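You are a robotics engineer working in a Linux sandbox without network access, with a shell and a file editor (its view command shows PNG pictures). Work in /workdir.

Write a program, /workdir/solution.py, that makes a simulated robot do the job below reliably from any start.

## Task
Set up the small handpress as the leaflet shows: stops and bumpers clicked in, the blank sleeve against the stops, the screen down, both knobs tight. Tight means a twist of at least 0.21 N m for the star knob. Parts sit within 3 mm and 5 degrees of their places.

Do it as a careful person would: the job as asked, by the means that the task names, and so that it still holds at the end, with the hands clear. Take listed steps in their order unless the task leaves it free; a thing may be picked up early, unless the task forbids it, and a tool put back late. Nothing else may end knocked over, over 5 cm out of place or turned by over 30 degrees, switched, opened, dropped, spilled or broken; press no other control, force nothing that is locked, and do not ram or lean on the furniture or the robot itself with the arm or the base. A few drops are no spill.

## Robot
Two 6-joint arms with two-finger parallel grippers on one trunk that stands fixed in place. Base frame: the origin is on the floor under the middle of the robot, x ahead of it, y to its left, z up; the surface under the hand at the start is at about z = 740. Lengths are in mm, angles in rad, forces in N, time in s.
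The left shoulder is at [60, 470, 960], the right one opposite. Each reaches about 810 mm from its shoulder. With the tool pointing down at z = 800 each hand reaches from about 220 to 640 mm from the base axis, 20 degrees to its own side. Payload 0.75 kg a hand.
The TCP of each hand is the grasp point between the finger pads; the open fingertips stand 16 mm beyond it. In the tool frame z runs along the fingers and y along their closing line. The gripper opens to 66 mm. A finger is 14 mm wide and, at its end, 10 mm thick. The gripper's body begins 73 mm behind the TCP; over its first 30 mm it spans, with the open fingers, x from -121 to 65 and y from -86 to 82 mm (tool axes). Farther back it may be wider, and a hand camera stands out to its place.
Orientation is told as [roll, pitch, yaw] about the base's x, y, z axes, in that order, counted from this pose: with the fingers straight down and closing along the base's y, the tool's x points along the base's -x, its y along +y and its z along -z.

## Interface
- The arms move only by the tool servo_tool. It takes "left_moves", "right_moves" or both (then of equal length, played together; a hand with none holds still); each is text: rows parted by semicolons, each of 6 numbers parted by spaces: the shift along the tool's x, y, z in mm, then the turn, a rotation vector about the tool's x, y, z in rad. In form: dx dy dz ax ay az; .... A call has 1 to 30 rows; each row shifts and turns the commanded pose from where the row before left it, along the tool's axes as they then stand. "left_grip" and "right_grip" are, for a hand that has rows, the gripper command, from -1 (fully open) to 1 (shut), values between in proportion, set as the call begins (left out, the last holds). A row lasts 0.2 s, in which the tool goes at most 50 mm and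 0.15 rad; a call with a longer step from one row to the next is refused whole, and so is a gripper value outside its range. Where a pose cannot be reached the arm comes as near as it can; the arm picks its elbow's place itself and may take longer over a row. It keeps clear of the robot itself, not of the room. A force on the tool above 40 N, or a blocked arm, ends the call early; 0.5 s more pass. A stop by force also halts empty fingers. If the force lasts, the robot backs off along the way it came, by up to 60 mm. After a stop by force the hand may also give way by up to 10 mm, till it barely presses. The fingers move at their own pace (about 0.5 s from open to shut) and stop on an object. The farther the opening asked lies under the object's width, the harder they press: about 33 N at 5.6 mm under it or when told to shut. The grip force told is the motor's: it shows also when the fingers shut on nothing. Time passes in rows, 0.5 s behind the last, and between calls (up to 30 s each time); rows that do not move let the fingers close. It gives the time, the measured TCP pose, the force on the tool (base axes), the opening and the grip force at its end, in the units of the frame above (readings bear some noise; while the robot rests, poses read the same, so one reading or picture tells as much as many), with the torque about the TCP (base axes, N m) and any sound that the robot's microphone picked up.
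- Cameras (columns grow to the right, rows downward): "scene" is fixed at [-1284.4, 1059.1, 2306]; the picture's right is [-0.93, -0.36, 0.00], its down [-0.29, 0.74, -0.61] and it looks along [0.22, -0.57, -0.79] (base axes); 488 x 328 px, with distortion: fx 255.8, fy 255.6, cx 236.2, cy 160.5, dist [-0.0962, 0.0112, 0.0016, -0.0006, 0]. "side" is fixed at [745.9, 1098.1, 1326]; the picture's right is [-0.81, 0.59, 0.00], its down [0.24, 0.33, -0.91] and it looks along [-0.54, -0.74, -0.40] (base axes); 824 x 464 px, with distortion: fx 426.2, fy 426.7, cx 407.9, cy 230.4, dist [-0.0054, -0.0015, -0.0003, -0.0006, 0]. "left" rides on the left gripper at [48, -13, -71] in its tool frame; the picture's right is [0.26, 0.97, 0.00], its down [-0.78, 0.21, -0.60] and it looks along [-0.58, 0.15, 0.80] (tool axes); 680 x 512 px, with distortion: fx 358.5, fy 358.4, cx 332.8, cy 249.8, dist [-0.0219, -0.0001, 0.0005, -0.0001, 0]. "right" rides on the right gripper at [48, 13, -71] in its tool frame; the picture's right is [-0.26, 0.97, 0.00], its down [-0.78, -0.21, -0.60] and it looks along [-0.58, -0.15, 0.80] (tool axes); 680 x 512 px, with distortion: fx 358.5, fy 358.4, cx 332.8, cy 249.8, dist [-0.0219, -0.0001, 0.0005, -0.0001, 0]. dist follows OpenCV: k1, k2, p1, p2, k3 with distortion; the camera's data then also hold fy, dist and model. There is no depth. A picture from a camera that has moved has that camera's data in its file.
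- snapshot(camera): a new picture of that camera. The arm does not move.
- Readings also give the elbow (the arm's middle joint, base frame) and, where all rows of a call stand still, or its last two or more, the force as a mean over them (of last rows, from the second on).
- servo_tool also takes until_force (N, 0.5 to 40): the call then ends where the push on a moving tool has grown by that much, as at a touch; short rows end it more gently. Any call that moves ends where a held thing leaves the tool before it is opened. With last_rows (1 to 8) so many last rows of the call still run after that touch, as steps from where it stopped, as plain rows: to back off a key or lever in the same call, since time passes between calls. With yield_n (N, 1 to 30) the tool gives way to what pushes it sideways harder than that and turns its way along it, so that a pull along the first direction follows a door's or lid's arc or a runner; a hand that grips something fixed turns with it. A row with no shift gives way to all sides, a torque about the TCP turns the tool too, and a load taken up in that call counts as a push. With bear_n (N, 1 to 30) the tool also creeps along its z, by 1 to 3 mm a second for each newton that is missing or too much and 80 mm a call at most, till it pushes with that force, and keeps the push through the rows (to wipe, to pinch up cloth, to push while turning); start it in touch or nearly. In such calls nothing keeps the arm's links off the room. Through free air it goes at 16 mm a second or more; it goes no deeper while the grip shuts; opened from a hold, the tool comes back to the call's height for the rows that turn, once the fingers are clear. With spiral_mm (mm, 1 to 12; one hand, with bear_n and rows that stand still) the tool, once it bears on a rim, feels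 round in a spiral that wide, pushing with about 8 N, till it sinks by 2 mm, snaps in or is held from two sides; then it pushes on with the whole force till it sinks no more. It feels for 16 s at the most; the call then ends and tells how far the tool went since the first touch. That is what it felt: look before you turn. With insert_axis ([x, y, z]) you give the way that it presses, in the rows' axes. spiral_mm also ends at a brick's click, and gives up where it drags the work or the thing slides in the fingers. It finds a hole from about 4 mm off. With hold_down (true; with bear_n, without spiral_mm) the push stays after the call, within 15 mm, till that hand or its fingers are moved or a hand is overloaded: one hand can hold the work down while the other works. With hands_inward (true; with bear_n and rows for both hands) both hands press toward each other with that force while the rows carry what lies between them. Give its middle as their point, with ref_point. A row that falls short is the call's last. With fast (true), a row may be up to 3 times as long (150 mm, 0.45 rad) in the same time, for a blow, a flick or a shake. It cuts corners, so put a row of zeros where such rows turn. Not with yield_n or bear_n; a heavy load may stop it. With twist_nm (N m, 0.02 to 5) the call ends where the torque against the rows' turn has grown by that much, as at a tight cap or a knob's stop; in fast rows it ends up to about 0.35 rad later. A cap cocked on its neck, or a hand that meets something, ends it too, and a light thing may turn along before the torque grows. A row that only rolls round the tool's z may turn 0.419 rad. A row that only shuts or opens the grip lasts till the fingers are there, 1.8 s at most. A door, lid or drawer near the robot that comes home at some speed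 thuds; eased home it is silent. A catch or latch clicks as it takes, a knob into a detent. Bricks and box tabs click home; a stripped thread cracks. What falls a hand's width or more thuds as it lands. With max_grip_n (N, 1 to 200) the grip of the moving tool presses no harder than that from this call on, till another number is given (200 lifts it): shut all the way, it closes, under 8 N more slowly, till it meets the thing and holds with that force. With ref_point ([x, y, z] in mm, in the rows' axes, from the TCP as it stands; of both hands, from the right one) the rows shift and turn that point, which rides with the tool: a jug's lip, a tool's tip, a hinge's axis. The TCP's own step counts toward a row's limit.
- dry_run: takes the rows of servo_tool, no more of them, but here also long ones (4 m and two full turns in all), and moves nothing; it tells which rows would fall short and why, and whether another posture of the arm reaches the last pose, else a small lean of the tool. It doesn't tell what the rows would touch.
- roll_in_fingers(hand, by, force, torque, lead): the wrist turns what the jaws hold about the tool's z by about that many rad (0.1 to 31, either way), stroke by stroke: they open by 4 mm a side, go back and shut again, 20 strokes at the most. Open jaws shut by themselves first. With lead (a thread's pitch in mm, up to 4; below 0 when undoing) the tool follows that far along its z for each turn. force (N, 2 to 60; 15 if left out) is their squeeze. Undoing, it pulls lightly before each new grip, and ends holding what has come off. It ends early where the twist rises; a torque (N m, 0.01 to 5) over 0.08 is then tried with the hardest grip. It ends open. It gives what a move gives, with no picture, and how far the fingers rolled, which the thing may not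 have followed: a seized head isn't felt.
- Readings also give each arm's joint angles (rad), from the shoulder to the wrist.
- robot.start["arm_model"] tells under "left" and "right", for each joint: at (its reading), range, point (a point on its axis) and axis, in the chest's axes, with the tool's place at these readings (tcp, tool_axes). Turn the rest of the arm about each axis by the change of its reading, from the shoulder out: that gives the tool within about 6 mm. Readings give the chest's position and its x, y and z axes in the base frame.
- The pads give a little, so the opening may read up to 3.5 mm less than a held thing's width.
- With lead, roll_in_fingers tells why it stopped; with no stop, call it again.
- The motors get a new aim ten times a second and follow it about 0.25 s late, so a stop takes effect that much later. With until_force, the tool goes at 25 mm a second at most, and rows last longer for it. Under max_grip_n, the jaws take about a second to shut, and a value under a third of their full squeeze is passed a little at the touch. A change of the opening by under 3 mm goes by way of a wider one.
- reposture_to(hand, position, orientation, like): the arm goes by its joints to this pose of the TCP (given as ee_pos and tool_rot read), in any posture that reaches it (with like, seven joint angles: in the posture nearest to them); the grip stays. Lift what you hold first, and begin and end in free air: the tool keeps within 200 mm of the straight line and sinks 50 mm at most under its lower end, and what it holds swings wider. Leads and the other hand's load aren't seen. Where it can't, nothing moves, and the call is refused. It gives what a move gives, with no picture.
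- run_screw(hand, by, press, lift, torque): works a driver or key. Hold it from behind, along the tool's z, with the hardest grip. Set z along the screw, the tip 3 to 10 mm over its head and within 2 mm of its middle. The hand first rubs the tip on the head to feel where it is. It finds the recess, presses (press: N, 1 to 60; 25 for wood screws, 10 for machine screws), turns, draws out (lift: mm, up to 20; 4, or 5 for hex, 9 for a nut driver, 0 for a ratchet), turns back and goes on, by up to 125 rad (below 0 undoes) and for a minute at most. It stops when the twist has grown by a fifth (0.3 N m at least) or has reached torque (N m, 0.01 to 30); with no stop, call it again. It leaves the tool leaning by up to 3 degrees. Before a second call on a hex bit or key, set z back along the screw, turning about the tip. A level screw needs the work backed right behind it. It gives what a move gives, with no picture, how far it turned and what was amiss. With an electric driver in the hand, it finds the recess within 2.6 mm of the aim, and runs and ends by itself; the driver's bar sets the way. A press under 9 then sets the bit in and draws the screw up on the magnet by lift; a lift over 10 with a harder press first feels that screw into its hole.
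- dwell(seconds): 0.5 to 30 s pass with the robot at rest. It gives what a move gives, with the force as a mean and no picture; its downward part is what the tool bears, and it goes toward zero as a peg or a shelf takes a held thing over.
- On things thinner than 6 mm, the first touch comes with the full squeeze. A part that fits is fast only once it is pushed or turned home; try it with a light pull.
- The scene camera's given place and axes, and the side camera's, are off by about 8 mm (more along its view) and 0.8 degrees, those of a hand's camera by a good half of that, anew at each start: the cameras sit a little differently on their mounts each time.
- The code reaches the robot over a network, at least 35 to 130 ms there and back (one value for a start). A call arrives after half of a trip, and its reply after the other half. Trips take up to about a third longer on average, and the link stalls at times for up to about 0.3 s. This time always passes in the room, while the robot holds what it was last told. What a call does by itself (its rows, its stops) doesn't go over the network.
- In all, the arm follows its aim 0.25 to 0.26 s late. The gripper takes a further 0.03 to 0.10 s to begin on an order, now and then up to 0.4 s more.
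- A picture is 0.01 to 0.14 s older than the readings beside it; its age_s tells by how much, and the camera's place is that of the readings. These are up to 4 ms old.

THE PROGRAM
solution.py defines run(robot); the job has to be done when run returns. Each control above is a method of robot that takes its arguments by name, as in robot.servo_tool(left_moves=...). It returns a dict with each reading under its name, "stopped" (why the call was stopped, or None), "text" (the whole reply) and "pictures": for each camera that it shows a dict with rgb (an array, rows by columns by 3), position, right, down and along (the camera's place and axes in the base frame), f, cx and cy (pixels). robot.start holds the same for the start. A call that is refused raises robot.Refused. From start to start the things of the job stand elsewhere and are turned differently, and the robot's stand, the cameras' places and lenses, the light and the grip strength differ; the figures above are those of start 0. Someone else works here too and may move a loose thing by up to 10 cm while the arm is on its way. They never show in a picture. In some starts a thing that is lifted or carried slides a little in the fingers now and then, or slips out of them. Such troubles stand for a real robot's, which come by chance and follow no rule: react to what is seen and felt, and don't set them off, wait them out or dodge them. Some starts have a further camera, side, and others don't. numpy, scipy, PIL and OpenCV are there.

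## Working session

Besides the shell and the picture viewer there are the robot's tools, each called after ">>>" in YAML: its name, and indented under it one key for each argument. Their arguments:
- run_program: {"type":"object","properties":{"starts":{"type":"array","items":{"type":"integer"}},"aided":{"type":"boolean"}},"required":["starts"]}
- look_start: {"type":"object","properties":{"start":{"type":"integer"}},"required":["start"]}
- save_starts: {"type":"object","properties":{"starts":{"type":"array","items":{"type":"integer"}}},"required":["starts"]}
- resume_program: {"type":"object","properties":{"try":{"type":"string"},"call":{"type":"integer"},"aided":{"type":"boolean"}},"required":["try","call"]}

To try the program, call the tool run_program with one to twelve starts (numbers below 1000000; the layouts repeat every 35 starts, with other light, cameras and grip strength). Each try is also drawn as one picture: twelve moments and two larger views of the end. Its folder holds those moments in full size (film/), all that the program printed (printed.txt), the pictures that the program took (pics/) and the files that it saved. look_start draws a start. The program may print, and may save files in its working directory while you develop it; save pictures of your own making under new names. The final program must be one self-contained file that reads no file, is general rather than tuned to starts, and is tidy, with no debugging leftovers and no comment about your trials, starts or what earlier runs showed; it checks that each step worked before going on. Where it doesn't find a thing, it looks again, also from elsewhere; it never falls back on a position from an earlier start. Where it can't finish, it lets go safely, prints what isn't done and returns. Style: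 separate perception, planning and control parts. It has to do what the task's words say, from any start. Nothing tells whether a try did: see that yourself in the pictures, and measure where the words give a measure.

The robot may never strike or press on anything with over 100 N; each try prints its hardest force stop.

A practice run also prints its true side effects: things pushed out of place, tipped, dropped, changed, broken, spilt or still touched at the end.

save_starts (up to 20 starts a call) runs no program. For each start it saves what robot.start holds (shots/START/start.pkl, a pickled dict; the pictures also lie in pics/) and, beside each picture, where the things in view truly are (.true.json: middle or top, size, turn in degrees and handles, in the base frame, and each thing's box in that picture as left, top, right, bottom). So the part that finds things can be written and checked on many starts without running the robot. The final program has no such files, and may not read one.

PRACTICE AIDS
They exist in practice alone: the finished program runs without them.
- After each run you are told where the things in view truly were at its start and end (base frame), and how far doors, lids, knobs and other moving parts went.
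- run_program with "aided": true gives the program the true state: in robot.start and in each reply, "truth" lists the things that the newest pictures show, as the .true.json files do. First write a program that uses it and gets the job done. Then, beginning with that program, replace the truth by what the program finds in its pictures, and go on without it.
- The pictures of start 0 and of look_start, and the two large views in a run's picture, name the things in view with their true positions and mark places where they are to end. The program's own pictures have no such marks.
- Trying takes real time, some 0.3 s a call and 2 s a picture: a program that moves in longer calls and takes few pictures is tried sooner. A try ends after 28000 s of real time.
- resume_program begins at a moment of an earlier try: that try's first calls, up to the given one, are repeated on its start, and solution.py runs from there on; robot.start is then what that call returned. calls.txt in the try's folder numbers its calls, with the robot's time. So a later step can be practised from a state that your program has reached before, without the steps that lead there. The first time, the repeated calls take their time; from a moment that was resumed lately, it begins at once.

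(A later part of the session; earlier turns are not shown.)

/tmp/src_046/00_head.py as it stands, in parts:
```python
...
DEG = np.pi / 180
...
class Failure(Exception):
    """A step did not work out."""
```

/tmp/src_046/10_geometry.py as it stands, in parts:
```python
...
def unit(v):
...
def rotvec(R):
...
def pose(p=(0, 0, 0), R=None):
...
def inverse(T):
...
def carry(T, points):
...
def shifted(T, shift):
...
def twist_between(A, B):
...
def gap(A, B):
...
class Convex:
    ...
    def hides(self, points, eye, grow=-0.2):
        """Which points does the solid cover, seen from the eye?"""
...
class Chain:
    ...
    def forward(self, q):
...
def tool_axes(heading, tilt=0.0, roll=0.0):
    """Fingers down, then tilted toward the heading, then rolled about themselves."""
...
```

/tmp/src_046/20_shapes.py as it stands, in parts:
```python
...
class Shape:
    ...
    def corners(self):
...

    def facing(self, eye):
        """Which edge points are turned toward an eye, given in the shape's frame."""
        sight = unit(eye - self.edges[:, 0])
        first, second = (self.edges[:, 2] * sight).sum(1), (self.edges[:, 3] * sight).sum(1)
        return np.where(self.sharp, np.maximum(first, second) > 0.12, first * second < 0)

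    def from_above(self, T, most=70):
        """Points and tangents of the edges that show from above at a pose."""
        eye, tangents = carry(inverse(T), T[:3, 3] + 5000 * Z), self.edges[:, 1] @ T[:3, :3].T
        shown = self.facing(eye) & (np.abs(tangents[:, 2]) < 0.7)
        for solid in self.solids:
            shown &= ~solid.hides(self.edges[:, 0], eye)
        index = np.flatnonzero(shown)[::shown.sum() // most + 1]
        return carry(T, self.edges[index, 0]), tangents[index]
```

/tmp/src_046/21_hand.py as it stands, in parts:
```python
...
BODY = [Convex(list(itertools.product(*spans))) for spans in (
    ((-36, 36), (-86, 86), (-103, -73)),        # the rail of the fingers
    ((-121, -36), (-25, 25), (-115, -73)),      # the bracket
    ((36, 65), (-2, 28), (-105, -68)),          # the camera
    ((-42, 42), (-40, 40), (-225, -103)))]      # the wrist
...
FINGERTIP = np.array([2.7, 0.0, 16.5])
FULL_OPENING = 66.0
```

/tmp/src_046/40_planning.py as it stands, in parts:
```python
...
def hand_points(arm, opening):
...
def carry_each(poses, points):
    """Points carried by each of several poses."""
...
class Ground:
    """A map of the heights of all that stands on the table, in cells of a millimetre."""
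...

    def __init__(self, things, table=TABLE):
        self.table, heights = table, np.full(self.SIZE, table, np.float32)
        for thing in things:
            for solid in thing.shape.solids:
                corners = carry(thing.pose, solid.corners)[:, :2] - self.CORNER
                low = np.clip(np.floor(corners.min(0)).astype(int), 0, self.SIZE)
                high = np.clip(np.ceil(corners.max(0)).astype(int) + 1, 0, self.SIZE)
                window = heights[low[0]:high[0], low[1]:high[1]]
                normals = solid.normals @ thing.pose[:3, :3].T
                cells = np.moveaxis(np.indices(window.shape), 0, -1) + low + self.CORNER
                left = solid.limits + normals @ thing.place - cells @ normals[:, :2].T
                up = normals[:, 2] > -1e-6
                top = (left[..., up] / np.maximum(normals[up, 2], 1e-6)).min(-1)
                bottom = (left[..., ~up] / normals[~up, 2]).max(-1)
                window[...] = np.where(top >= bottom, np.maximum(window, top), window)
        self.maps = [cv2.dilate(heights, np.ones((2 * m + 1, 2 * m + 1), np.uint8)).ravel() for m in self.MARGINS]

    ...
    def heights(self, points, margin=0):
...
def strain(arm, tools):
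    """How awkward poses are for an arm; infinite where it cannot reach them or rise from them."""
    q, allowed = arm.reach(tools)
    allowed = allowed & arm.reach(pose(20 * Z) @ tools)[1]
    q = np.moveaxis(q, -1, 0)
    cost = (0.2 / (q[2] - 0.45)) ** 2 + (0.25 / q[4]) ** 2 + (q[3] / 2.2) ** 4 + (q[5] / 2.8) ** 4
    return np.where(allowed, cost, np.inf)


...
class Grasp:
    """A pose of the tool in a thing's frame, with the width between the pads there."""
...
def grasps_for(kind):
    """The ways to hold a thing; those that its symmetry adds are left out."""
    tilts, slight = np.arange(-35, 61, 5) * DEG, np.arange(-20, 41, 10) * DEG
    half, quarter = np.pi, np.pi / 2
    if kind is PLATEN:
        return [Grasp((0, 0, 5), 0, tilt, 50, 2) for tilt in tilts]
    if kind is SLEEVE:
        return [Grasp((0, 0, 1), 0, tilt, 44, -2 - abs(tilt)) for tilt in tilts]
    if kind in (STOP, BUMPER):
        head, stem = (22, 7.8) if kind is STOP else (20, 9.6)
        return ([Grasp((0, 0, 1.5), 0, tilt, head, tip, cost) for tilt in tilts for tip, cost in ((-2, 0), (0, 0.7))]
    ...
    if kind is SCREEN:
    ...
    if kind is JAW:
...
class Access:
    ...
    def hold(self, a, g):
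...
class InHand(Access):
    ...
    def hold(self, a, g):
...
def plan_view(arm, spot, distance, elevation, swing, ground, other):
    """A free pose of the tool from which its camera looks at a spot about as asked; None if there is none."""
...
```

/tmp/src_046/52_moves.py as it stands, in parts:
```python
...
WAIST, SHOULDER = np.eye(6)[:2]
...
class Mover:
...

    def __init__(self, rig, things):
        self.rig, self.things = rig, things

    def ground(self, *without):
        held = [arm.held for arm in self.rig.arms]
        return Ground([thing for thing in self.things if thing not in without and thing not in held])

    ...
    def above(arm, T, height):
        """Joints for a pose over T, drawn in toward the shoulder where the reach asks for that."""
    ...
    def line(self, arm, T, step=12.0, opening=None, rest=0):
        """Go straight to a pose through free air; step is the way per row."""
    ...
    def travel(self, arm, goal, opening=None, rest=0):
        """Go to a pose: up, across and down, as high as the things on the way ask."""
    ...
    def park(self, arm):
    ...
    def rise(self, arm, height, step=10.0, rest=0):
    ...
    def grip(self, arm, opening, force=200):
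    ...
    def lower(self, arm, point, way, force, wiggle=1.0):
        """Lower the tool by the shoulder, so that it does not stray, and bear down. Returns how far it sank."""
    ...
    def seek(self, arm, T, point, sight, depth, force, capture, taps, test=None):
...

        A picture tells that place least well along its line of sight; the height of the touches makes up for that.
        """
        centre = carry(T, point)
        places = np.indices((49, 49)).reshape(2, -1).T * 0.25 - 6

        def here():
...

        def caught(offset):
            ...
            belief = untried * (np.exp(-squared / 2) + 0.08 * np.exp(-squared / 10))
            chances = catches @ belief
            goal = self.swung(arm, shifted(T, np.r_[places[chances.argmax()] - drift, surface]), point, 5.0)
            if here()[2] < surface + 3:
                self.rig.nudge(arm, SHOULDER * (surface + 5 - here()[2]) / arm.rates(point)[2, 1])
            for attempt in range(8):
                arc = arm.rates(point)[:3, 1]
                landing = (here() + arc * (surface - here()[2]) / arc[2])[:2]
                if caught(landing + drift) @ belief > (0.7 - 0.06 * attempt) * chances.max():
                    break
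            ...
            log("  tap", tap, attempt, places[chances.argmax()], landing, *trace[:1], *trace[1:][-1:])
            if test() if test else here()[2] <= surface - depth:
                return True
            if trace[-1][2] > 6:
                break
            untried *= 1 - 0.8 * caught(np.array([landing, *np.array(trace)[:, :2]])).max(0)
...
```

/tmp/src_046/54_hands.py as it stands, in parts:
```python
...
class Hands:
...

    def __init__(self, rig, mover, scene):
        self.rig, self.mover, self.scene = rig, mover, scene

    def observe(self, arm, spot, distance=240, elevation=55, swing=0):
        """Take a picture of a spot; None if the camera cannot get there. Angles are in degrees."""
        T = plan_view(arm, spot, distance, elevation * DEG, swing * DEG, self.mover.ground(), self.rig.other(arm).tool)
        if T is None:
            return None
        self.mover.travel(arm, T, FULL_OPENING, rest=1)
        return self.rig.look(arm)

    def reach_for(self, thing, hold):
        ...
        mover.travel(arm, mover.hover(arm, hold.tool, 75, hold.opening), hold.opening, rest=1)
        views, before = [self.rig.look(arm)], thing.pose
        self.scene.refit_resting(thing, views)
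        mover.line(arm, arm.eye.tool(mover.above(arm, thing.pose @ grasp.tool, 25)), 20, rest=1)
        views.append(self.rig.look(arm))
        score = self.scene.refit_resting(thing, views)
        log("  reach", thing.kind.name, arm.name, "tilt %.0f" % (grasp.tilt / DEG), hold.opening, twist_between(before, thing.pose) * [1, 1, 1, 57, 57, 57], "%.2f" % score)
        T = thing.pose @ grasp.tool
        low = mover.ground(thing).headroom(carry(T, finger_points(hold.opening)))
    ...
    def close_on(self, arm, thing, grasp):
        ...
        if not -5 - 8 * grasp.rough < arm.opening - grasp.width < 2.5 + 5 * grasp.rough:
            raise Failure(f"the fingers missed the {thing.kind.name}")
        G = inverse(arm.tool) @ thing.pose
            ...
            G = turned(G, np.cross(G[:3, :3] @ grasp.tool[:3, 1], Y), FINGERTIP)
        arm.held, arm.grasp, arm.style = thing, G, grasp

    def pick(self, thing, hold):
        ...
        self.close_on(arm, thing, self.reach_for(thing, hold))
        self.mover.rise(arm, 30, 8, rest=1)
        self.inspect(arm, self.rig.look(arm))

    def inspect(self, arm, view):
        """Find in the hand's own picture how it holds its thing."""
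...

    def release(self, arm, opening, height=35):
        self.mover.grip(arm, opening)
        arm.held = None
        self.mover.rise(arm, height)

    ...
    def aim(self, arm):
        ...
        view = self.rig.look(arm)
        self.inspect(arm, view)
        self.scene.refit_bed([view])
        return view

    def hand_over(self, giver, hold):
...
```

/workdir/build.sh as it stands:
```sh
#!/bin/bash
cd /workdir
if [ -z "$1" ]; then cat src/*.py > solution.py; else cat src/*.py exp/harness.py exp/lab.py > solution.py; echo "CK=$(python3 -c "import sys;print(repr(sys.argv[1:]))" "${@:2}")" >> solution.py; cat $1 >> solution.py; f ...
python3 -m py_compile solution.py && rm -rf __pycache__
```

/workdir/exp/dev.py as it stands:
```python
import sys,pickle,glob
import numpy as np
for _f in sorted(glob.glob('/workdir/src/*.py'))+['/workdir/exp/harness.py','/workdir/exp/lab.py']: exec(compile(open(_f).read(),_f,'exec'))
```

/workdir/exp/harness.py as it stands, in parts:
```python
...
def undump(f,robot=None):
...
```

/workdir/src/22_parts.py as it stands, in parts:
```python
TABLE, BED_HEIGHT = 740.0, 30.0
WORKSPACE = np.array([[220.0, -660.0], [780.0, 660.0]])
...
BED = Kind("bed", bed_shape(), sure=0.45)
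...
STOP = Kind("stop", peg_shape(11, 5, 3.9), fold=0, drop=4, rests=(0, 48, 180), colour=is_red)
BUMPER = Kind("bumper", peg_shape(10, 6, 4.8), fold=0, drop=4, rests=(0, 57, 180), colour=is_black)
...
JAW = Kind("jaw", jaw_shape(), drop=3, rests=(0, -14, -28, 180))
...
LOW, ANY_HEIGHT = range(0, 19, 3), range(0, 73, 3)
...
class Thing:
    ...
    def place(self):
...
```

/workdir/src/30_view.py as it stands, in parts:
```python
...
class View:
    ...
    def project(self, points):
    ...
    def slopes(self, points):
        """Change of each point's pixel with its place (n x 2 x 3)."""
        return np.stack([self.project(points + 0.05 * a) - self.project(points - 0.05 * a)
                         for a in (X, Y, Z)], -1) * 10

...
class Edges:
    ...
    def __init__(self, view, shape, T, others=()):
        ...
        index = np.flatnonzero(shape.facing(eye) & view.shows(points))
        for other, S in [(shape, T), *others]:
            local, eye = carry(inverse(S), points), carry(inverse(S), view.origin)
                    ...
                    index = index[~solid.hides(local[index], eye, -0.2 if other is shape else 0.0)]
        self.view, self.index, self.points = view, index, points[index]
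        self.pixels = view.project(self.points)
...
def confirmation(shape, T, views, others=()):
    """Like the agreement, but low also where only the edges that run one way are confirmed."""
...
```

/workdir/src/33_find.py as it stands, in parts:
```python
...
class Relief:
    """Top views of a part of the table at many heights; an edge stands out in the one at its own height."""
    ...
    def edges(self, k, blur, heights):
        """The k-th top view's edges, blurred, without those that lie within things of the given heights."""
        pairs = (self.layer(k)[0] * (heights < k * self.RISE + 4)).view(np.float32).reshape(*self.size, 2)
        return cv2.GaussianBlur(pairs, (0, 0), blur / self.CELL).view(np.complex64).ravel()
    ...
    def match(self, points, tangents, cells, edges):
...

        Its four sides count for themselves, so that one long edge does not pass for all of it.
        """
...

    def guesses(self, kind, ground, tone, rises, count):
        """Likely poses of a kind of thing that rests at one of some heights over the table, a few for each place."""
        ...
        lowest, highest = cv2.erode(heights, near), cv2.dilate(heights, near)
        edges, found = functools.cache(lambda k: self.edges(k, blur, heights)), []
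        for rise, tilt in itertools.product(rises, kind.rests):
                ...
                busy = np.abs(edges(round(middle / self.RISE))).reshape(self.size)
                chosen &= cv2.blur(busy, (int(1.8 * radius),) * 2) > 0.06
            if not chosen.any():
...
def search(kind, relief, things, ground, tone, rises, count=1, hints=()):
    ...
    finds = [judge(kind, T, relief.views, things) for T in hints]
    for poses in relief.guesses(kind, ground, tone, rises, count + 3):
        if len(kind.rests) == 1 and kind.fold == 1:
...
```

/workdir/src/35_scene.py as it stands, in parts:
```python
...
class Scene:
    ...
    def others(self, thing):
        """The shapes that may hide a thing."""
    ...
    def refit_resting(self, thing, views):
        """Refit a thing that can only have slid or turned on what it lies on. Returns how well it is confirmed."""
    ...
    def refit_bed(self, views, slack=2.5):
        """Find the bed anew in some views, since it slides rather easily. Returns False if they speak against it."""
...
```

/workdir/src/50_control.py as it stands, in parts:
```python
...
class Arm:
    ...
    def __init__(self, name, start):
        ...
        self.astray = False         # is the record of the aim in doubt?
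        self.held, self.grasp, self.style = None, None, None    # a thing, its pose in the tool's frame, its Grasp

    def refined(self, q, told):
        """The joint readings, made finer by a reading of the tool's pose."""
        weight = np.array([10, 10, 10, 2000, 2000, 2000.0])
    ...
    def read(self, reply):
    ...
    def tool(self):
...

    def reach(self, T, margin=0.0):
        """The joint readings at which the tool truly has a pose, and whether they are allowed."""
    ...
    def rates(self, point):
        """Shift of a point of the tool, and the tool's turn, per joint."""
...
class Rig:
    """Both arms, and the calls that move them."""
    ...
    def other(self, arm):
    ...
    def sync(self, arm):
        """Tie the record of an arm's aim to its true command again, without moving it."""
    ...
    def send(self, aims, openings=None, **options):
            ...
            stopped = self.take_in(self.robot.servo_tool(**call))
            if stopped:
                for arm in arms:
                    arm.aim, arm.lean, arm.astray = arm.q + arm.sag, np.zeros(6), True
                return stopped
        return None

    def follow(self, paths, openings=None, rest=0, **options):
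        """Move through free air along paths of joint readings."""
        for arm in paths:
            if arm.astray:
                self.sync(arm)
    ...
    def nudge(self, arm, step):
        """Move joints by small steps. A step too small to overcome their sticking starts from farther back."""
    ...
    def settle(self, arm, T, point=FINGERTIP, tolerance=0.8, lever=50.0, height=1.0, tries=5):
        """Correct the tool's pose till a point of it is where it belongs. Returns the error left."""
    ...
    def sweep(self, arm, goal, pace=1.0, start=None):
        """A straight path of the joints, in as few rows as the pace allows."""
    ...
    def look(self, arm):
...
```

```bash
cd /workdir; python3 - <<'E'
p='/workdir/src/33_find.py'; s=open(p).read()
s=s.replace('''without those that lie within things of the given heights."""''','''but none where the given heights reach up to it."""''').replace("(heights < k * self.RISE + 4)","(heights < k * self.RISE)")
s=s.replace("edges, found = functools.cache(lambda k: self.edges(k, blur, heights)), []","""blanked = heights + min(np.ptp(corners[:, 2]) - 6, 3)
        edges, found = functools.cache(lambda k: self.edges(k, blur, blanked)), []""")
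open(p,'w').write(s)
p='/workdir/src/30_view.py'; s=open(p).read()
old=s[s.index("        for other, S in [(shape, T), *others]:"):s.index("        self.view, self.index, self.points")]
new='''        for other, S in [(shape, T), *others] if len(index) else []:
            back = inverse(S)
            local, eye = carry(back, points), carry(back, view.origin)
            for solid in other.in_the_way(local[index], eye):
                index = index[~solid.hides(local[index], eye, -0.2 if other is shape else 0.0)]
'''
s=s.replace(old,new)
s=s.replace('''        return np.stack([self.project(points + 0.05 * a) - self.project(points - 0.05 * a)
                         for a in (X, Y, Z)], -1) * 10''','''        ahead, behind = self.project(points + 0.05 * np.array([np.eye(3), -np.eye(3)])[:, :, None])
        return np.moveaxis(ahead - behind, 0, -1) * 10''')
open(p,'w').write(s)
p='/workdir/src/20_shapes.py'; s=open(p).read()
s=s.replace('''    def facing(self, eye):''','''    @functools.cached_property
    def boxes(self):
        return np.array([(solid.corners.min(0), solid.corners.max(0)) for solid in self.solids])

    def in_the_way(self, points, eye):
        """The solids that may cover some of the points, seen from an eye."""
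        low, high = points.min(0), points.max(0)
        sight = eye - (low + high) / 2 + 1e-6
        ends = (self.boxes - (low + high) / 2 + np.array([low - high, high - low]) / 2) / sight
        enter, leave = ends.min(1).max(1), ends.max(1).min(1)
        return itertools.compress(self.solids, np.maximum(enter, 0) < np.minimum(leave, 1))

    def facing(self, eye):''')
open(p,'w').write(s)
E
cat > exp/f5.py <<'E'
exec(open('/workdir/exp/dev.py').read())
log=print
for n in sys.argv[1:]:
    views,th,spots,_=undump('/workdir/cal/%s.pkl'%n); t0=time.process_time()
    R=Relief(views,*WORKSPACE); known=[t for t in th if t.kind not in(JAW,STOP,BUMPER)]; table=[t for t in th if t.kind is BED][0].place[2]-30
    G=R.guesses(JAW,Ground(known,table),None,LOW,12); print(n,'%.0fs'%(time.process_time()-t0),[t.place.round() for t in th if t.kind is JAW])
    print('  ',*['%s%.0f'%(p[0][:3,3].round(),min(gap(t.pose,p[0]) for t in th if t.kind is JAW)) for p in G])
E
export OMP_NUM_THREADS=1 OPENBLAS_NUM_THREADS=1; (python3 exp/f5.py 046_23 046_7 046_17 > v/a.txt 2>&1 & python3 exp/f5.py 046_29 046_12 046_16 > v/b.txt 2>&1; wait); cat v/a.txt v/b.txt | sed 's/  */ /g; s/\.//g'
```

```text
046_23 22s [array([ 339, -233, 753]), array([ 679, -201, 746])]
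 [ 340 -233 761]8 [ 367 -309 767]82 [ 679 -199 752]6 [370 474 767]708 [505 471 767]694 [ 586 -306 767]141 [ 277 -567 749]340 [ 344 -249 761]18 [ 622 -315 755]128 [340 510 767]743 [334 453 767]686 [346 -99 767]135
046_7 20s [array([ 673, -339, 749]), array([ 290, -402, 751])]
 [ 295 -402 761]11 [ 370 -465 767]103 [ 674 -339 755]5 [ 760 -165 755]195 [ 331 -483 755]91 [ 589 -456 770]146 [409 318 770]708 [352 -24 770]383 [541 307 765]659 [ 625 -468 758]138 [370 291 770]697 [ 541 -264 770]153
046_17 24s [array([ 472, -586, 742]), array([ 679, -373, 742])]
 [ 470 -585 750]8 [ 682 -373 747]6 [ 565 -513 765]121 [ 343 -510 765]151 [ 304 -528 750]178 [521 276 765]669 [ 715 -225 750]153 [395 255 765]690 [ 700 -234 750]141 [553 311 765]696 [ 598 -525 753]141 [ 499 -264 747]211
046_29 19s [array([ 283, -251, 747]), array([ 635, -155, 745])]
 [ 634 -155 752]6 [ 577 -390 761]243 [ 358 -399 764]166 [541 432 764]595 [ 282 -253 747]3 [ 277 -621 746]370 [712 -96 749]97 [ 379 -657 746]417 [409 424 759]621 [ 613 -399 749]245 [ 322 -411 752]164 [ 529 -183 761]111
046_12 22s [array([ 654, -246, 746]), array([ 601, -405, 754])]
 [ 600 -402 762]8 [ 654 -249 753]7 [ 637 -492 768]96 [ 379 -489 753]237 [464 363 768]639 [ 418 -477 768]197 [587 330 768]581 [ 769 -180 753]133 [598 215 768]465 [ 565 -420 765]40 [ 640 -242 753]16 [620 285 768]533
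046_16 25s [array([ 345, -340, 753]), array([ 678, -313, 745])]
 [ 342 -339 757]5 [ 676 -314 751]6 [ 490 -162 748]230 [574 393 766]714 [445 390 766]737 [ 760 -114 751]215 [ 352 -341 760]10 [ 511 -165 754]223 [ 745 -123 751]201 [ 583 -405 760]133 [ 346 -198 766]143 [ 331 -417 757]78
```

```bash
cd /workdir; python3 - <<'E'
p='/workdir/src/33_find.py'; s=open(p).read()
a=s.index('        Its four sides count'); b=s.index('    def guesses(')
s=s[:a]+'''        Its four sides and its middle count for themselves, so that one long edge does not pass for all of it.
        """
        sides, counts = np.zeros((5, len(cells)), np.complex64), np.zeros((5, 1), np.float32)
        inner = 0.3 * np.linalg.norm(points[:, :2], axis=1).max()
        for (x, y, z), (u, v, _) in zip(points.tolist(), tangents.tolist()):
            moved = cells + (round(x / self.CELL) * self.size[1] + round(y / self.CELL))
            side = 4 if np.hypot(x, y) < inner < 10 else 2 + (y > 0) if abs(u) > abs(v) else int(x > 0)
            sides[side] += edges(round(z / self.RISE)).take(moved, mode="clip") * complex(v, u) ** 2
            counts[side] += 1
        used = counts[:, 0] > 1
        return np.exp(np.log(np.maximum(sides.real[used] / counts[used], 0) + 0.03).mean(0))

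'''+s[b:]
s=s.replace("count + 3):","count + 2 + 2 * (kind.colour is None)):")
s=s.replace("cv2.blur(busy, (int(1.8 * radius),) * 2) > 0.06","cv2.blur(busy, (int(1.8 * radius),) * 2) > 0.04")
open(p,'w').write(s)
p='/workdir/src/20_shapes.py'; s=open(p).read()
s=s.replace("def from_above(self, T, most=70):","def from_above(self, T, most=75):"); open(p,'w').write(s)
E
export OMP_NUM_THREADS=1 OPENBLAS_NUM_THREADS=1; (python3 exp/f5.py 046_23 046_7 046_17 > v/a.txt 2>&1 & python3 exp/f5.py 046_29 046_12 046_16 > v/b.txt 2>&1; wait); cat v/a.txt v/b.txt | sed 's/  */ /g; s/\.//g' | cut -c1-130;  (python3 exp/f4.py 046_7 046_0 046_1 046_12 008_4 011_15 > v/a.txt 2>&1 & python3 exp/f4.py 046_29 046_16 046_17 046_23 008_8 039_5 > v/b.txt 2>&1; wait); cat v/a.txt v/b.txt
```

```text
046_23 24s [array([ 339, -233, 753]), array([ 679, -201, 746])]
 [ 340 -233 761]8 [ 679 -199 752]6 [ 367 -309 767]82 [370 474 767]708 [505 471 767]694 [ 586 -306 767]141 [ 277 -567 749]340 [ 541
046_7 18s [array([ 673, -339, 749]), array([ 290, -402, 751])]
 [ 295 -402 761]11 [ 674 -339 755]5 [ 370 -465 767]103 [ 760 -165 755]195 [ 589 -456 770]146 [ 331 -483 755]91 [409 318 770]708 [ 
046_17 21s [array([ 472, -586, 742]), array([ 679, -373, 742])]
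 [ 470 -585 750]8 [ 682 -373 747]6 [ 565 -513 765]121 [ 343 -510 765]151 [521 276 765]669 [ 304 -528 750]178 [ 715 -225 750]153 [3
046_29 24s [array([ 283, -251, 747]), array([ 635, -155, 745])]
 [ 634 -155 752]6 [ 281 -254 752]6 [ 577 -390 761]243 [ 358 -399 764]166 [541 432 764]595 [ 277 -621 746]370 [712 -96 749]97 [ 379
046_12 19s [array([ 654, -246, 746]), array([ 601, -405, 754])]
 [ 600 -402 762]8 [ 654 -249 753]7 [ 637 -492 768]96 [587 330 768]581 [ 379 -489 753]237 [464 363 768]639 [ 418 -477 768]197 [ 769
046_16 21s [array([ 345, -340, 753]), array([ 678, -313, 745])]
 [ 342 -339 757]5 [ 676 -314 751]6 [ 490 -162 748]230 [574 393 766]714 [445 390 766]737 [ 511 -165 754]223 [ 760 -114 751]215 [ 35
Traceback (most recent call last):
  File "/workdir/exp/f4.py", line 7, in <module>
    S=Scene(); sc=Scout(types.SimpleNamespace(arms=[types.SimpleNamespace(eye=e) for e in eyes]),None,S); sc.calibrate(views); miss=S.take_stock(Relief(views,*WORKSPACE))
                                                                                                                                    ~~~~~~~~~~~~^^^^^^^^^^^^^^^^^^^^^^^^^^
  File "/workdir/src/35_scene.py", line 62, in take_stock
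    poses = search(kind, relief, self.things, Ground(self.things, self.table), self.tone, rises, count, hints)
  File "/workdir/src/33_find.py", line 139, in search
    fits = [judge(kind, T, relief.views, things) for T in poses[:2]]
            ~~~~~^^^^^^^^^^^^^^^^^^^^^^^^^^^^^^^
  File "/workdir/src/33_find.py", line 123, in judge
    T = fit_shape(kind.shape, T, views, (3, 3, 2, tilt, tilt, 0.2 if small else 0.03), others,
  File "/workdir/src/30_view.py", line 156, in fit_shape
    seen = [Edges(view, shape, T, others) for view in views]
            ~~~~~^^^^^^^^^^^^^^^^^^^^^^^^
  File "/workdir/src/30_view.py", line 101, in __init__
    for solid in other.in_the_way(local[index], eye):
                 ~~~~~~~~~~~~~~~~^^^^^^^^^^^^^^^^^^^
  File "/workdir/src/20_shapes.py", line 87, in in_the_way
    low, high = points.min(0), points.max(0)
                ~~~~~~~~~~^^^
ValueError: zero-size array to reduction operation minimum which has no identity
Traceback (most recent call last):
  File "/workdir/exp/f4.py", line 7, in <module>
    S=Scene(); sc=Scout(types.SimpleNamespace(arms=[types.SimpleNamespace(eye=e) for e in eyes]),None,S); sc.calibrate(views); miss=S.take_stock(Relief(views,*WORKSPACE))
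                                                                                                                                    ~~~~~~~~~~~~^^^^^^^^^^^^^^^^^^^^^^^^^^
  File "/workdir/src/35_scene.py", line 62, in take_stock
    poses = search(kind, relief, self.things, Ground(self.things, self.table), self.tone, rises, count, hints)
  File "/workdir/src/33_find.py", line 135, in search
    finds = [judge(kind, T, relief.views, things) for T in hints]
             ~~~~~^^^^^^^^^^^^^^^^^^^^^^^^^^^^^^^
  File "/workdir/src/33_find.py", line 123, in judge
    T = fit_shape(kind.shape, T, views, (3, 3, 2, tilt, tilt, 0.2 if small else 0.03), others,
  File "/workdir/src/30_view.py", line 156, in fit_shape
    seen = [Edges(view, shape, T, others) for view in views]
            ~~~~~^^^^^^^^^^^^^^^^^^^^^^^^
  File "/workdir/src/30_view.py", line 101, in __init__
    for solid in other.in_the_way(local[index], eye):
                 ~~~~~~~~~~~~~~~~^^^^^^^^^^^^^^^^^^^
  File "/workdir/src/20_shapes.py", line 87, in in_the_way
    low, high = points.min(0), points.max(0)
                ~~~~~~~~~~^^^
ValueError: zero-size array to reduction operation minimum which has no identity
```

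```bash
cd /workdir; sed -i 's/for solid in other.in_the_way(local\[index\], eye):/for solid in other.in_the_way(local, eye):/; s/^        for other, S in \[(shape, T), \*others\] if len(index) else \[\]:/        for other, S in [(shape, T), *others] if len(index) else []:/' src/30_view.py
export OMP_NUM_THREADS=1 OPENBLAS_NUM_THREADS=1; (nohup python3 exp/f4.py 046_7 046_0 046_1 046_12 008_4 011_15 046_29 046_16 046_17 046_23 008_8 039_5 > v/a.txt 2>&1 &) 
cat > exp/p.py <<'E'
def run(robot):
    rig=Rig(robot); arm=rig.right; q=np.array([1.0,0.1,1.9,-0.3,1.2,1.2]); rig.follow({arm:rig.sweep(arm,q)}); rig.sync(arm); T0=arm.chain.forward(arm.aim); first=True
    for y in (-60,-220,-330,-470):
      for tilt,roll,hd in ((0,0,0),(25,0,0),(45,0,0),(0,3.1,0),(25,0,-.8),(25,0,.8),(0,1.5,0)):
        for z in (770,):
            res=''
            for x in range(330,150,-10):
                T=pose((x,y,z),tool_axes(hd,tilt*DEG,roll)); q,ok=arm.reach(T)
                if not ok: res='limit %d'%x; break
                M=pose((x+60,y,z+60),T[:3,:3]); rows=[inverse(T0)@M,inverse(M)@T]
                r=robot.dry_run(right_moves=';'.join(' '.join('%.4f'%v for v in (*R[:3,3],*rotvec(R))) for R in rows)); tx=r['text'].split('\nt:')[0]
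                if first: log(tx[:300]); first=False
                if 'body' in tx or 'short' in tx and 'no row' not in tx.lower():
                    P=carry(T,hand_points(arm,40)); k=P[:,0].argmin(); res='x %d minpt %s wrist %s q %s %s'%(x,P[k].round(),carry(T,-200*Z).round(),q,tx[:90].replace('\n',' ')); break
            log(y,tilt,roll,hd,res)
E
./build.sh exp/p.py
```

```text
(no output)
```

>>> run_program:
  starts: [7]

```text
start 7: the program ran to its end; ended at 22 s after 183 calls; force stops 0; side effects: none; picture: runs/047_start7/film.png
truly, at the start (base frame, mm): press bed middle [472.0, -50.0, 761.0], turned -90.0 degrees; glass platen middle [477.0, 167.0, 762.0], turned -93.0 degrees; blank sleeve middle [478.0, -465.0, 759.0], turned 2.0 degrees; sleeve screen middle [485.0, 306.0, 768.0], turned -93.0 degrees; clamp jaw middle [672.0, -341.0, 744.0], turned 21.0 degrees; clamp jaw middle [290.0, -401.0, 749.0], turned -9.0 degrees; small squeegee middle [599.0, -349.0, 787.0], turned -88.0 degrees; register stop middle [371.0, -280.0, 755.0], turned 15.0 degrees; register stop middle [442.0, -264.0, 760.0], turned -88.0 degrees; screen bumper middle [541.0, -226.0, 747.0], turned 146.0 degrees; screen bumper middle [584.0, -242.0, 755.0], turned -30.0 degrees; star knob middle [352.0, -328.0, 759.0], turned -178.0 degrees; star knob middle [421.0, -372.0, 759.0], turned -21.0 degrees; fittings board middle [475.0, -368.0, 754.0], turned -88.0 degrees; screen board middle [483.0, 264.0, 749.0], turned -93.0 degrees; screen hinge middle [614.0, -25.0, 775.0], turned to -0.0 degrees (shut 0.0, open 65.0)
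truly, at the end (base frame, mm): press bed middle [472.0, -50.0, 761.0], turned -90.0 degrees; glass platen middle [477.0, 167.0, 762.0], turned -93.0 degrees; blank sleeve middle [478.0, -465.0, 759.0], turned 2.0 degrees; sleeve screen middle [485.0, 306.0, 768.0], turned -93.0 degrees; clamp jaw middle [672.0, -341.0, 744.0], turned 21.0 degrees; clamp jaw middle [290.0, -401.0, 749.0], turned -9.0 degrees; small squeegee middle [599.0, -349.0, 787.0], turned -88.0 degrees; register stop middle [371.0, -280.0, 755.0], turned 15.0 degrees; register stop middle [442.0, -264.0, 760.0], turned -88.0 degrees; screen bumper middle [541.0, -226.0, 747.0], turned 146.0 degrees; screen bumper middle [584.0, -242.0, 755.0], turned -30.0 degrees; star knob middle [352.0, -328.0, 759.0], turned -178.0 degrees; star knob middle [421.0, -372.0, 759.0], turned -21.0 degrees; fittings board middle [475.0, -368.0, 754.0], turned -88.0 degrees; screen board middle [483.0, 264.0, 749.0], turned -93.0 degrees; screen hinge middle [614.0, -25.0, 775.0], turned to -0.0 degrees (shut 0.0, open 65.0)
truly, parts that move: screen hinge turns from 0 (shut) to 65 (open) degrees: -0 at the start, -0 to -0 on the way, -0 at the end
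```

```bash
cd /workdir; sed 's/  */ /g' runs/047_start7/log.txt | cut -c1-210
```

```text
every row is in reach
-60 0 0 0 x 200 minpt [135. -62. 875.] wrist [200. -60. 970.] q [1.24 0.59 1.74 0. 0.81 1.24] right hand would fall short: row 2 (row 2: the arm would meet the robot's body; short by 5
-60 25 0 0 x 260 minpt [ 127. -100. 956.] wrist [175. -60. 951.] q [ 1.3 0.62 1.78 -0.65 0.74 1.78] right hand would fall short: row 2 (row 2: the arm would meet the robot's body; short by 1
-60 45 0 0 x 280 minpt [ 91. -100. 899.] wrist [139. -60. 911.] q [ 1.38 0.7 1.8 -1.14 0.87 2.26] right hand would fall short: row 2 (row 2: the arm would meet the robot's body; short by 7
-60 0 3.1 0 x 330 minpt [208. -40. 885.] wrist [330. -60. 970.] q [ 0.99 0.74 1.45 0. 0.96 -2.19] right hand would fall short: row 1, 2 (row 1: joint 6 at its end (1 is at the shoulder); s
-60 25 0 -0.8 x 330 minpt [209. 8. 956.] wrist [271. 1. 951.] q [ 1.15 0.85 1.3 -0.43 1.2 2.15] right hand would fall short: row 1 (row 1: the arm would meet the other arm; short by 20.0
-60 25 0 0.8 x 260 minpt [ 139. -128. 956.] wrist [ 201. -121. 951.] q [ 1.19 0.51 1.99 -0.62 0.28 0.96] right hand would fall short: row 2 (row 2: the arm would meet the robot's body; short by 1
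-60 0 1.5 0 x 230 minpt [142. -30. 873.] wrist [230. -60. 970.] q [1.18 0.61 1.69 0. 0.84 2.68] right hand would fall short: row 2 (row 2: the arm would meet the robot's body; short by 1
-220 0 0 0 x 200 minpt [ 135. -222. 875.] wrist [ 200. -220. 970.] q [1.06 0.28 2.35 0. 0.51 1.06] right hand would fall short: row 2 (row 2: the arm would meet the robot's body; short by 7
-220 25 0 0 x 260 minpt [ 127. -260. 956.] wrist [ 175. -220. 951.] q [ 1.14 0.33 2.39 -1.07 0.45 2.13] right hand would fall short: row 2 (row 2: the arm would meet the robot's body; short by 1
-220 45 0 0 x 280 minpt [ 91. -260. 899.] wrist [ 139. -220. 911.] q [ 1.27 0.46 2.43 -1.61 0.74 2.78] right hand would fall short: row 2 (row 2: the arm would meet the robot's body; short by 7
-220 0 3.1 0 x 330 minpt [ 208. -200. 885.] wrist [ 330. -220. 970.] q [ 0.75 0.44 2.03 0. 0.67 -2.44] right hand would fall short: row 1, 2 (row 1: joint 6 at its end (1 is at the shoulder); s
-220 25 0 -0.8 x 270 minpt [ 149. -152. 956.] wrist [ 211. -159. 951.] q [ 1.12 0.45 2.12 -0.58 0.81 2.37] right hand would fall short: row 2 (row 2: the arm would meet the robot's body; short by 5
-220 25 0 0.8 limit 330
-220 0 1.5 0 x 230 minpt [ 142. -190. 873.] wrist [ 230. -220. 970.] q [0.97 0.31 2.29 0. 0.54 2.47] right hand would fall short: row 2 (row 2: the arm would meet the robot's body; short by 1
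-330 0 0 0 x 200 minpt [ 135. -332. 875.] wrist [ 200. -330. 970.] q [0.79 0.12 2.67 0. 0.35 0.79] right hand would fall short: row 2 (row 2: the arm would meet the robot's body; short by 5
-330 25 0 0 x 260 minpt [ 127. -370. 956.] wrist [ 175. -330. 951.] q [ 0.88 0.19 2.73 -1.76 0.34 2.6 ] right hand would fall short: row 2 (row 2: the arm would meet the robot's body; short by 1
-330 45 0 0 limit 330
-330 0 3.1 0 x 330 minpt [ 208. -310. 885.] wrist [ 330. -330. 970.] q [ 0.48 0.32 2.28 0. 0.54 -2.7 ] right hand would fall short: row 1, 2 (row 1: joint 6 at its end (1 is at the shoulder); s
-330 25 0 -0.8 x 270 minpt [ 149. -262. 956.] wrist [ 211. -269. 951.] q [ 0.92 0.29 2.48 -0.82 0.61 2.46] right hand would fall short: row 2 (row 2: the arm would meet the robot's body; short by 5
-330 25 0 0.8 x 260 minpt [ 139. -398. 956.] wrist [ 201. -391. 951.] q [ 0.51 0.17 2.8 2.67 0.27 -2.95] right hand would fall short: row 2 (row 2: the arm would meet the robot's body; short by 1
-330 0 1.5 0 x 230 minpt [ 142. -300. 873.] wrist [ 230. -330. 970.] q [0.69 0.16 2.59 0. 0.39 2.19] right hand would fall short: row 2 (row 2: the arm would meet the robot's body; short by 1
-470 0 0 0 x 230 minpt [ 165. -472. 875.] wrist [ 230. -470. 970.] q [0. 0.07 2.77 0. 0.31 0. ] right hand would fall short: row 2 (row 2: the arm would meet the robot's body; short by 4
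-470 25 0 0 limit 330
-470 45 0 0 limit 330
-470 0 3.1 0 limit 330
-470 25 0 -0.8 x 270 minpt [ 149. -402. 956.] wrist [ 211. -409. 951.] q [ 0.38 0.17 2.79 -1.55 0.4 2.7 ] right hand would fall short: row 2 (row 2: the arm would meet the robot's body; short by 4
-470 25 0 0.8 x 270 minpt [ 149. -538. 956.] wrist [ 211. -531. 951.] q [-0.38 0.17 2.79 1.56 0.4 -2.7 ] right hand would fall short: row 2 (row 2: the arm would meet the robot's body; short by 4
-470 0 1.5 0 x 250 minpt [ 162. -440. 873.] wrist [ 250. -470. 970.] q [0. 0.1 2.7 0. 0.34 1.5 ] right hand would fall short: row 2 (row 2: the arm would meet the robot's body; short by 8
```

```bash
cd /workdir; cat v/a.txt; for r in 046_start17 046_start7 046_start1 046_start23; do echo $r; grep -E "^leg.*held|tap|inhand|press|left" runs/$r/log.txt | sed 's/  */ /g; s/\[ /[/g; s/ \]/]/g' | awk '/^leg/{printf "\n%s:",$2} /tap/{printf " {%s %s %s %s}",$5$6,$(NF-2),$(NF-1),$NF} /press/{printf " P%.1f",$3} / left /{printf " L%.1f",$3}' | cut -c1-250; done
```

```text
046_7 [] | bed 86 15 scr 89 pla 80 sle 81 43 squ 63 18 tra 70 44 boa 81 24 kno 82 79 25 jaw 70 64 41 sto 69 69 69 30 bum 84 81 29 75s
046_0 [] | bed 84 14 scr 83 pla 73 39 sle 82 27 squ 63 20 tra 69 42 boa 78 35 kno 82 79 26 jaw 82 69 45 sto 71 71 66 17 bum 86 73 23 74s
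046_start17
 L0.0
platen: L-0.7
stop: {0.][0.95 [0.67 -0.67 -2.39]} {1.25][1.74 [1.05 0.76 -7.25]} P-2.4
stop: {0.][1.08 [0.29 0.3 -4.42]} P-1.7
stop: {0.][0.11 [-0.4 -0.2 -5.89]} P-1.5
bumper: {0.][-0.9 [0.1 -0.04 -5.68]} P-1.1
bumper: {0.][0.26 [-0.07 0.39 -4.68]} P-1.0
sleeve: L0.0
screen: {0.][0.35 [-0.13 0.89 -5.52]} L0.2
jaw: {0.][-0.6 [-0.29 -0.73 -11.54]} L-0.1
jaw:
jaw: {0.][-0.14 [0.17 -0.67 -7.36]} L0.5
knob: {0.][0.28 [0.25 -0.04 -2.35]}
knob: {0.][0.95 [0.64 0.23 -2.73]}
squeegee: {0.][-0.2 [-0.45 -0.11 -8.38]} L1.1
046_start7
 L0.0
platen: L-0.5
046_start1
 L0.0
platen: L-0.7
stop: {0.][-0.79 [-0.39 0.09 -0.84]} {0.5][0.51 [0.78 1.2 -5.94]} P-2.4
stop:
stop: {0.][0.29 [-0.72 2.6 -1.77]} {-1.][0.93 [0.56 -0.59 -5.92]} P-1.2
stop:
stop: {0.][0.36 [1.94 -0.86 -3.86]} P0.2
bumper: {0.][0.74 [-0.61 0.28 -3.6]} P-1.6
bumper: {0.][-0.78 [-0.42 0.05 -4.49]} P-0.3
sleeve: L0.0
screen: {0.][-0.48 [-4.23 5.87 -6.93]} L19.2
jaw: L0.0
jaw: {0.][3.96 [6.17 -0.73 16.64]}
046_start23
 L0.0
platen: L-0.7 L0.0
stop: {0.][-0.96 [-3.24 1.68 -3.56]} P4.6 P-6.2
```

```bash
cd /workdir; python3 - <<'E'
def edit(p,*pairs):
    p='/workdir/src/'+p; s=open(p).read()
    for a,b in pairs:
        assert s.count(a)==1,(p,a,s.count(a))
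        s=s.replace(a,b)
    open(p,'w').write(s)
edit('40_planning.py',
('''    q = np.moveaxis(q, -1, 0)
    cost = (0.2 / (q[2] - 0.45)) ** 2 + (0.25 / q[4]) ** 2 + (q[3] / 2.2) ** 4 + (q[5] / 2.8) ** 4
    return np.where(allowed, cost, np.inf)
''','''    hand = carry_each(tools, np.concatenate([solid.corners for solid in BODY]) * [1, -arm.side, 1])
    room = (hand[..., 0] - TRUNK - 14 * (np.abs(hand[..., 1]) > 380)).min(-1)
    cost = sum(5.0 * (np.abs(q - bad).max(-1) < 0.2) for bad in arm.shunned) + 2 / np.maximum(room, 2)
    q = np.moveaxis(q, -1, 0)
    cost += (0.2 / (q[2] - 0.45)) ** 2 + (0.25 / q[4]) ** 2 + (q[3] / 2.2) ** 4 + (q[5] / 2.8) ** 4
    return np.where(allowed & (room > 0), cost, np.inf)
'''),
('''        return [Grasp((0, 0, 1), 0, tilt, 44, -2 - abs(tilt)) for tilt in tilts]''',
'''        return ([Grasp((0, 0, 1), 0, tilt, 44, -2 - abs(tilt)) for tilt in tilts]
                + [Grasp((0, 0, 1), 0, tilt, 44, 0, 6) for tilt in tilts])'''),
('def __init__(self, things, table=TABLE):','def __init__(self, things, table):'))
edit('21_hand.py',('FULL_OPENING = 66.0\n','FULL_OPENING = 66.0\nTRUNK = 168.0   # the robot keeps its hands about this far ahead of its middle\n'))
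edit('50_control.py',
('''        self.held, self.grasp, self.style = None, None, None    # a thing, its pose in the tool's frame, its Grasp
''','''        self.held, self.grasp, self.style = None, None, None    # a thing, its pose in the tool's frame, its Grasp
        self.source = None          # the tool's pose and opening where it took that thing up
        self.shunned = []           # joint angles near which something has gone wrong
'''),
('''                    arm.aim, arm.lean, arm.astray = arm.q + arm.sag, np.zeros(6), True
                return stopped
        return None
''','''                    arm.aim, arm.lean, arm.astray = arm.q + arm.sag, np.zeros(6), True
            for arm in arms:
                if arm.held and (arm.is_empty() or "left the tool" in (stopped or "")):
                    raise Failure(f"the {arm.held.kind.name} slipped from the fingers")
            if stopped:
                return stopped
        return None
'''),
('''    def reach(self, T, margin=0.0):''','''    def is_empty(self):
        """Have the fingers lost what they held?"""
        return self.opening < 0.45 * self.style.width

    def reach(self, T, margin=0.0):'''))
edit('52_moves.py',
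('''    def __init__(self, rig, things):
        self.rig, self.things = rig, things
''','''    def __init__(self, rig, scene):
        self.rig, self.scene = rig, scene
'''),
('''        return Ground([thing for thing in self.things if thing not in without and thing not in held])''',
'''        return Ground([thing for thing in self.scene.things if thing not in (*without, *held)], self.scene.table)'''),
('''        if stopped:
            raise Failure(f"the {arm.name} arm was {stopped}")''','''        if stopped:
            arm.shunned.append(path[-1])
            raise Failure(f"the {arm.name} arm was {stopped}")'''),
('''        A picture tells that place least well along its line of sight; the height of the touches makes up for that.
''','''        A picture tells that place least well along its line of sight; the height of the touches makes up for that.
        Without a test, the first tap goes wide on purpose, to learn that height.
'''),
('''            chances = catches @ belief
''','''            if tap == 0 and not test:
                belief = caught(3.5 * unit(T[:2, 1]))
            chances = catches @ belief
'''),
('''            if here()[2] < surface + 3:
                self.rig.nudge(arm, SHOULDER * (surface + 5 - here()[2]) / arm.rates(point)[2, 1])
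''','''            if here()[2] < surface + 3:
                self.rig.nudge(arm, SHOULDER * (surface + 5 - here()[2]) / arm.rates(point)[2, 1])
'''),
('''                if caught(landing + drift) @ belief > (0.7 - 0.06 * attempt) * chances.max():''',
'''                if caught(landing + drift) @ belief > (0.7 - 0.06 * attempt) * chances.max() * (1 if heights or test else 0.1):'''),
('''            if test() if test else here()[2] <= surface - depth:
                return True
            if trace[-1][2] > 6:
                break''','''            if test() if test else heights and here()[2] <= surface - depth:
                return True
            if trace[-1][2] > 8:
                break'''))
edit('54_hands.py',
('''    def __init__(self, rig, mover, scene):
        self.rig, self.mover, self.scene = rig, mover, scene

    def observe(self, arm, spot, distance=240, elevation=55, swing=0):
        """Take a picture of a spot; None if the camera cannot get there. Angles are in degrees."""
        T = plan_view(arm, spot, distance, elevation * DEG, swing * DEG, self.mover.ground(), self.rig.other(arm).tool)
        if T is None:
            return None
        self.mover.travel(arm, T, FULL_OPENING, rest=1)
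        return self.rig.look(arm)
''','''    def __init__(self, rig, mover, scene):
        self.rig, self.mover, self.scene = rig, mover, scene
'''),
('''        views, before = [self.rig.look(arm)], thing.pose
        self.scene.refit_resting(thing, views)
        mover.line(arm, arm.eye.tool(mover.above(arm, thing.pose @ grasp.tool, 25)), 20, rest=1)
        views.append(self.rig.look(arm))
        score = self.scene.refit_resting(thing, views)
        log("  reach", thing.kind.name, arm.name, "tilt %.0f" % (grasp.tilt / DEG), hold.opening, twist_between(before, thing.pose) * [1, 1, 1, 57, 57, 57], "%.2f" % score)
''','''        views, before, least = [self.rig.look(arm)], thing.pose, 0.2 if thing.doubted else 0.65 * thing.kind.sure
        score = first = self.scene.refit_resting(thing, views)
        if score > 0.7 * least:
            mover.line(arm, arm.eye.tool(mover.above(arm, thing.pose @ grasp.tool, 25)), 20, rest=1)
            views.append(self.rig.look(arm))
            self.scene.refit_resting(thing, views)
            score = confirmation(thing.shape, thing.pose, views[1:], self.scene.others(thing))
        log("  reach", thing.kind.name, arm.name, "tilt %.0f" % (grasp.tilt / DEG), hold.opening, twist_between(before, thing.pose) * [1, 1, 1, 57, 57, 57], "%.2f %.2f" % (first, score))
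        if score < least or gap(before, thing.pose) > 8 + 6 * thing.doubted:
            thing.pose = before
            raise Failure(f"the {thing.kind.name} is not where it was")
        thing.doubted = False
'''),
('''            raise Failure(f"the fingers missed the {thing.kind.name}")''','''            arm.shunned.append(arm.q)
            raise Failure(f"the fingers missed the {thing.kind.name}")'''),
('''        arm.held, arm.grasp, arm.style = thing, G, grasp
''','''        arm.held, arm.grasp, arm.style, arm.source = thing, G, grasp, None
'''),
('''        self.mover.rise(arm, 30, 8, rest=1)
        self.inspect(arm, self.rig.look(arm))
''','''        arm.source = arm.tool, hold.opening
        self.mover.rise(arm, 30, 8, rest=1)
        self.inspect(arm, self.rig.look(arm))

    def put_back(self, arm):
        """Put the held thing down where it was taken up, or else on the highest spot of the bed's free corner."""
        mover, thing = self.mover, arm.held
        T, opening = arm.source or plan_set_aside(arm, self.scene.bed.pose, mover.ground())
        mover.park(self.rig.other(arm))
        mover.travel(arm, arm.eye.tool(mover.above(arm, T, 25)))
        mover.line(arm, shifted(T, 8 * Z))
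        self.rig.settle(arm, shifted(T, 8 * Z), tolerance=1.5, tries=2)
        mover.line(arm, shifted(T, Z), 4)
        self.release(arm, opening)
'''),
('''    def release(self, arm, opening, height=35):
        self.mover.grip(arm, opening)
        arm.held = None
''','''    def release(self, arm, opening, height=35):
        arm.held = None
        self.mover.grip(arm, opening)
'''),
('''        self.inspect(arm, view)
        self.scene.refit_bed([view])
        return view''','''        self.inspect(arm, view)
        if not self.scene.refit_bed([view]):
            raise Failure("the bed is not where it was")
        return view'''))
E
cat v/a.txt | tail -n +3
```

```text
(no output)
```

```bash
cd /workdir; cat runs/04[0-6]*/log.txt | grep "^  bed" | awk '{print $NF}' | sort -n | tr '\n' ' '; echo; cat runs/04[0-6]*/log.txt | grep "^  reach" | awk '{print $2,$NF}' | sort | awk '{a[$1]=a[$1]" "$2} END{for(k in a)print k,a[k]}'; cat runs/04[0-6]*/log.txt | grep "^  inhand" | awk '{print $(NF-2)}' | sort -n | head -20| tr '\n' ' '; echo; tail -n +3 v/a.txt
```

```text
0.00 0.00 0.01 0.13 0.16 0.19 0.20 0.26 0.27 0.29 0.29 0.30 0.32 0.35 0.36 0.37 0.38 0.39 0.45 0.48 0.57 0.57 0.59 0.60 0.60 0.61 0.62 0.62 0.62 0.64 0.64 0.66 0.66 0.67 0.67 0.67 0.68 0.69 0.70 0.70 0.70 0.70 0.71 0.73 0.74 0.74 0.74 0.75 0.75 0.75 0.75 0.75 0.76 0.76 0.76 0.77 0.78 0.78 0.79 0.79 0.79 0.80 0.80 0.81 0.81 0.81 0.82 0.82 0.83 0.84 0.84 0.85 0.85 0.85 
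squeegee  0.43 0.51
screen  0.81 0.82 0.83
jaw  0.13 0.59 0.66 0.66 0.72 0.78 0.80 0.83 0.85
bumper  0.52 0.58 0.62 0.66 0.71 0.80
platen  0.66 0.67 0.68 0.70 0.73 0.77 0.79 0.80 0.82 0.83
knob  0.23 0.58 0.60 0.60 0.61 0.62 0.62 0.64 0.65 0.66 0.66 0.67 0.68 0.68 0.69 0.71 0.71
stop  0.45 0.49 0.49 0.51 0.52 0.54 0.54 0.60 0.61 0.62 0.66 0.66 0.67
sleeve  0.81 0.85 0.87 0.87
0.08 0.39 0.42 0.44 0.44 0.45 0.46 0.46 0.46 0.46 0.47 0.48 0.48 0.49 0.50 0.50 0.50 0.50 0.50 0.51 
046_1 [] | bed 83 17 scr 90 pla 77 sle 85 35 squ 64 28 tra 71 boa 84 28 kno 83 81 29 jaw 72 64 48 sto 82 79 66 27 bum 78 78 30 72s
```

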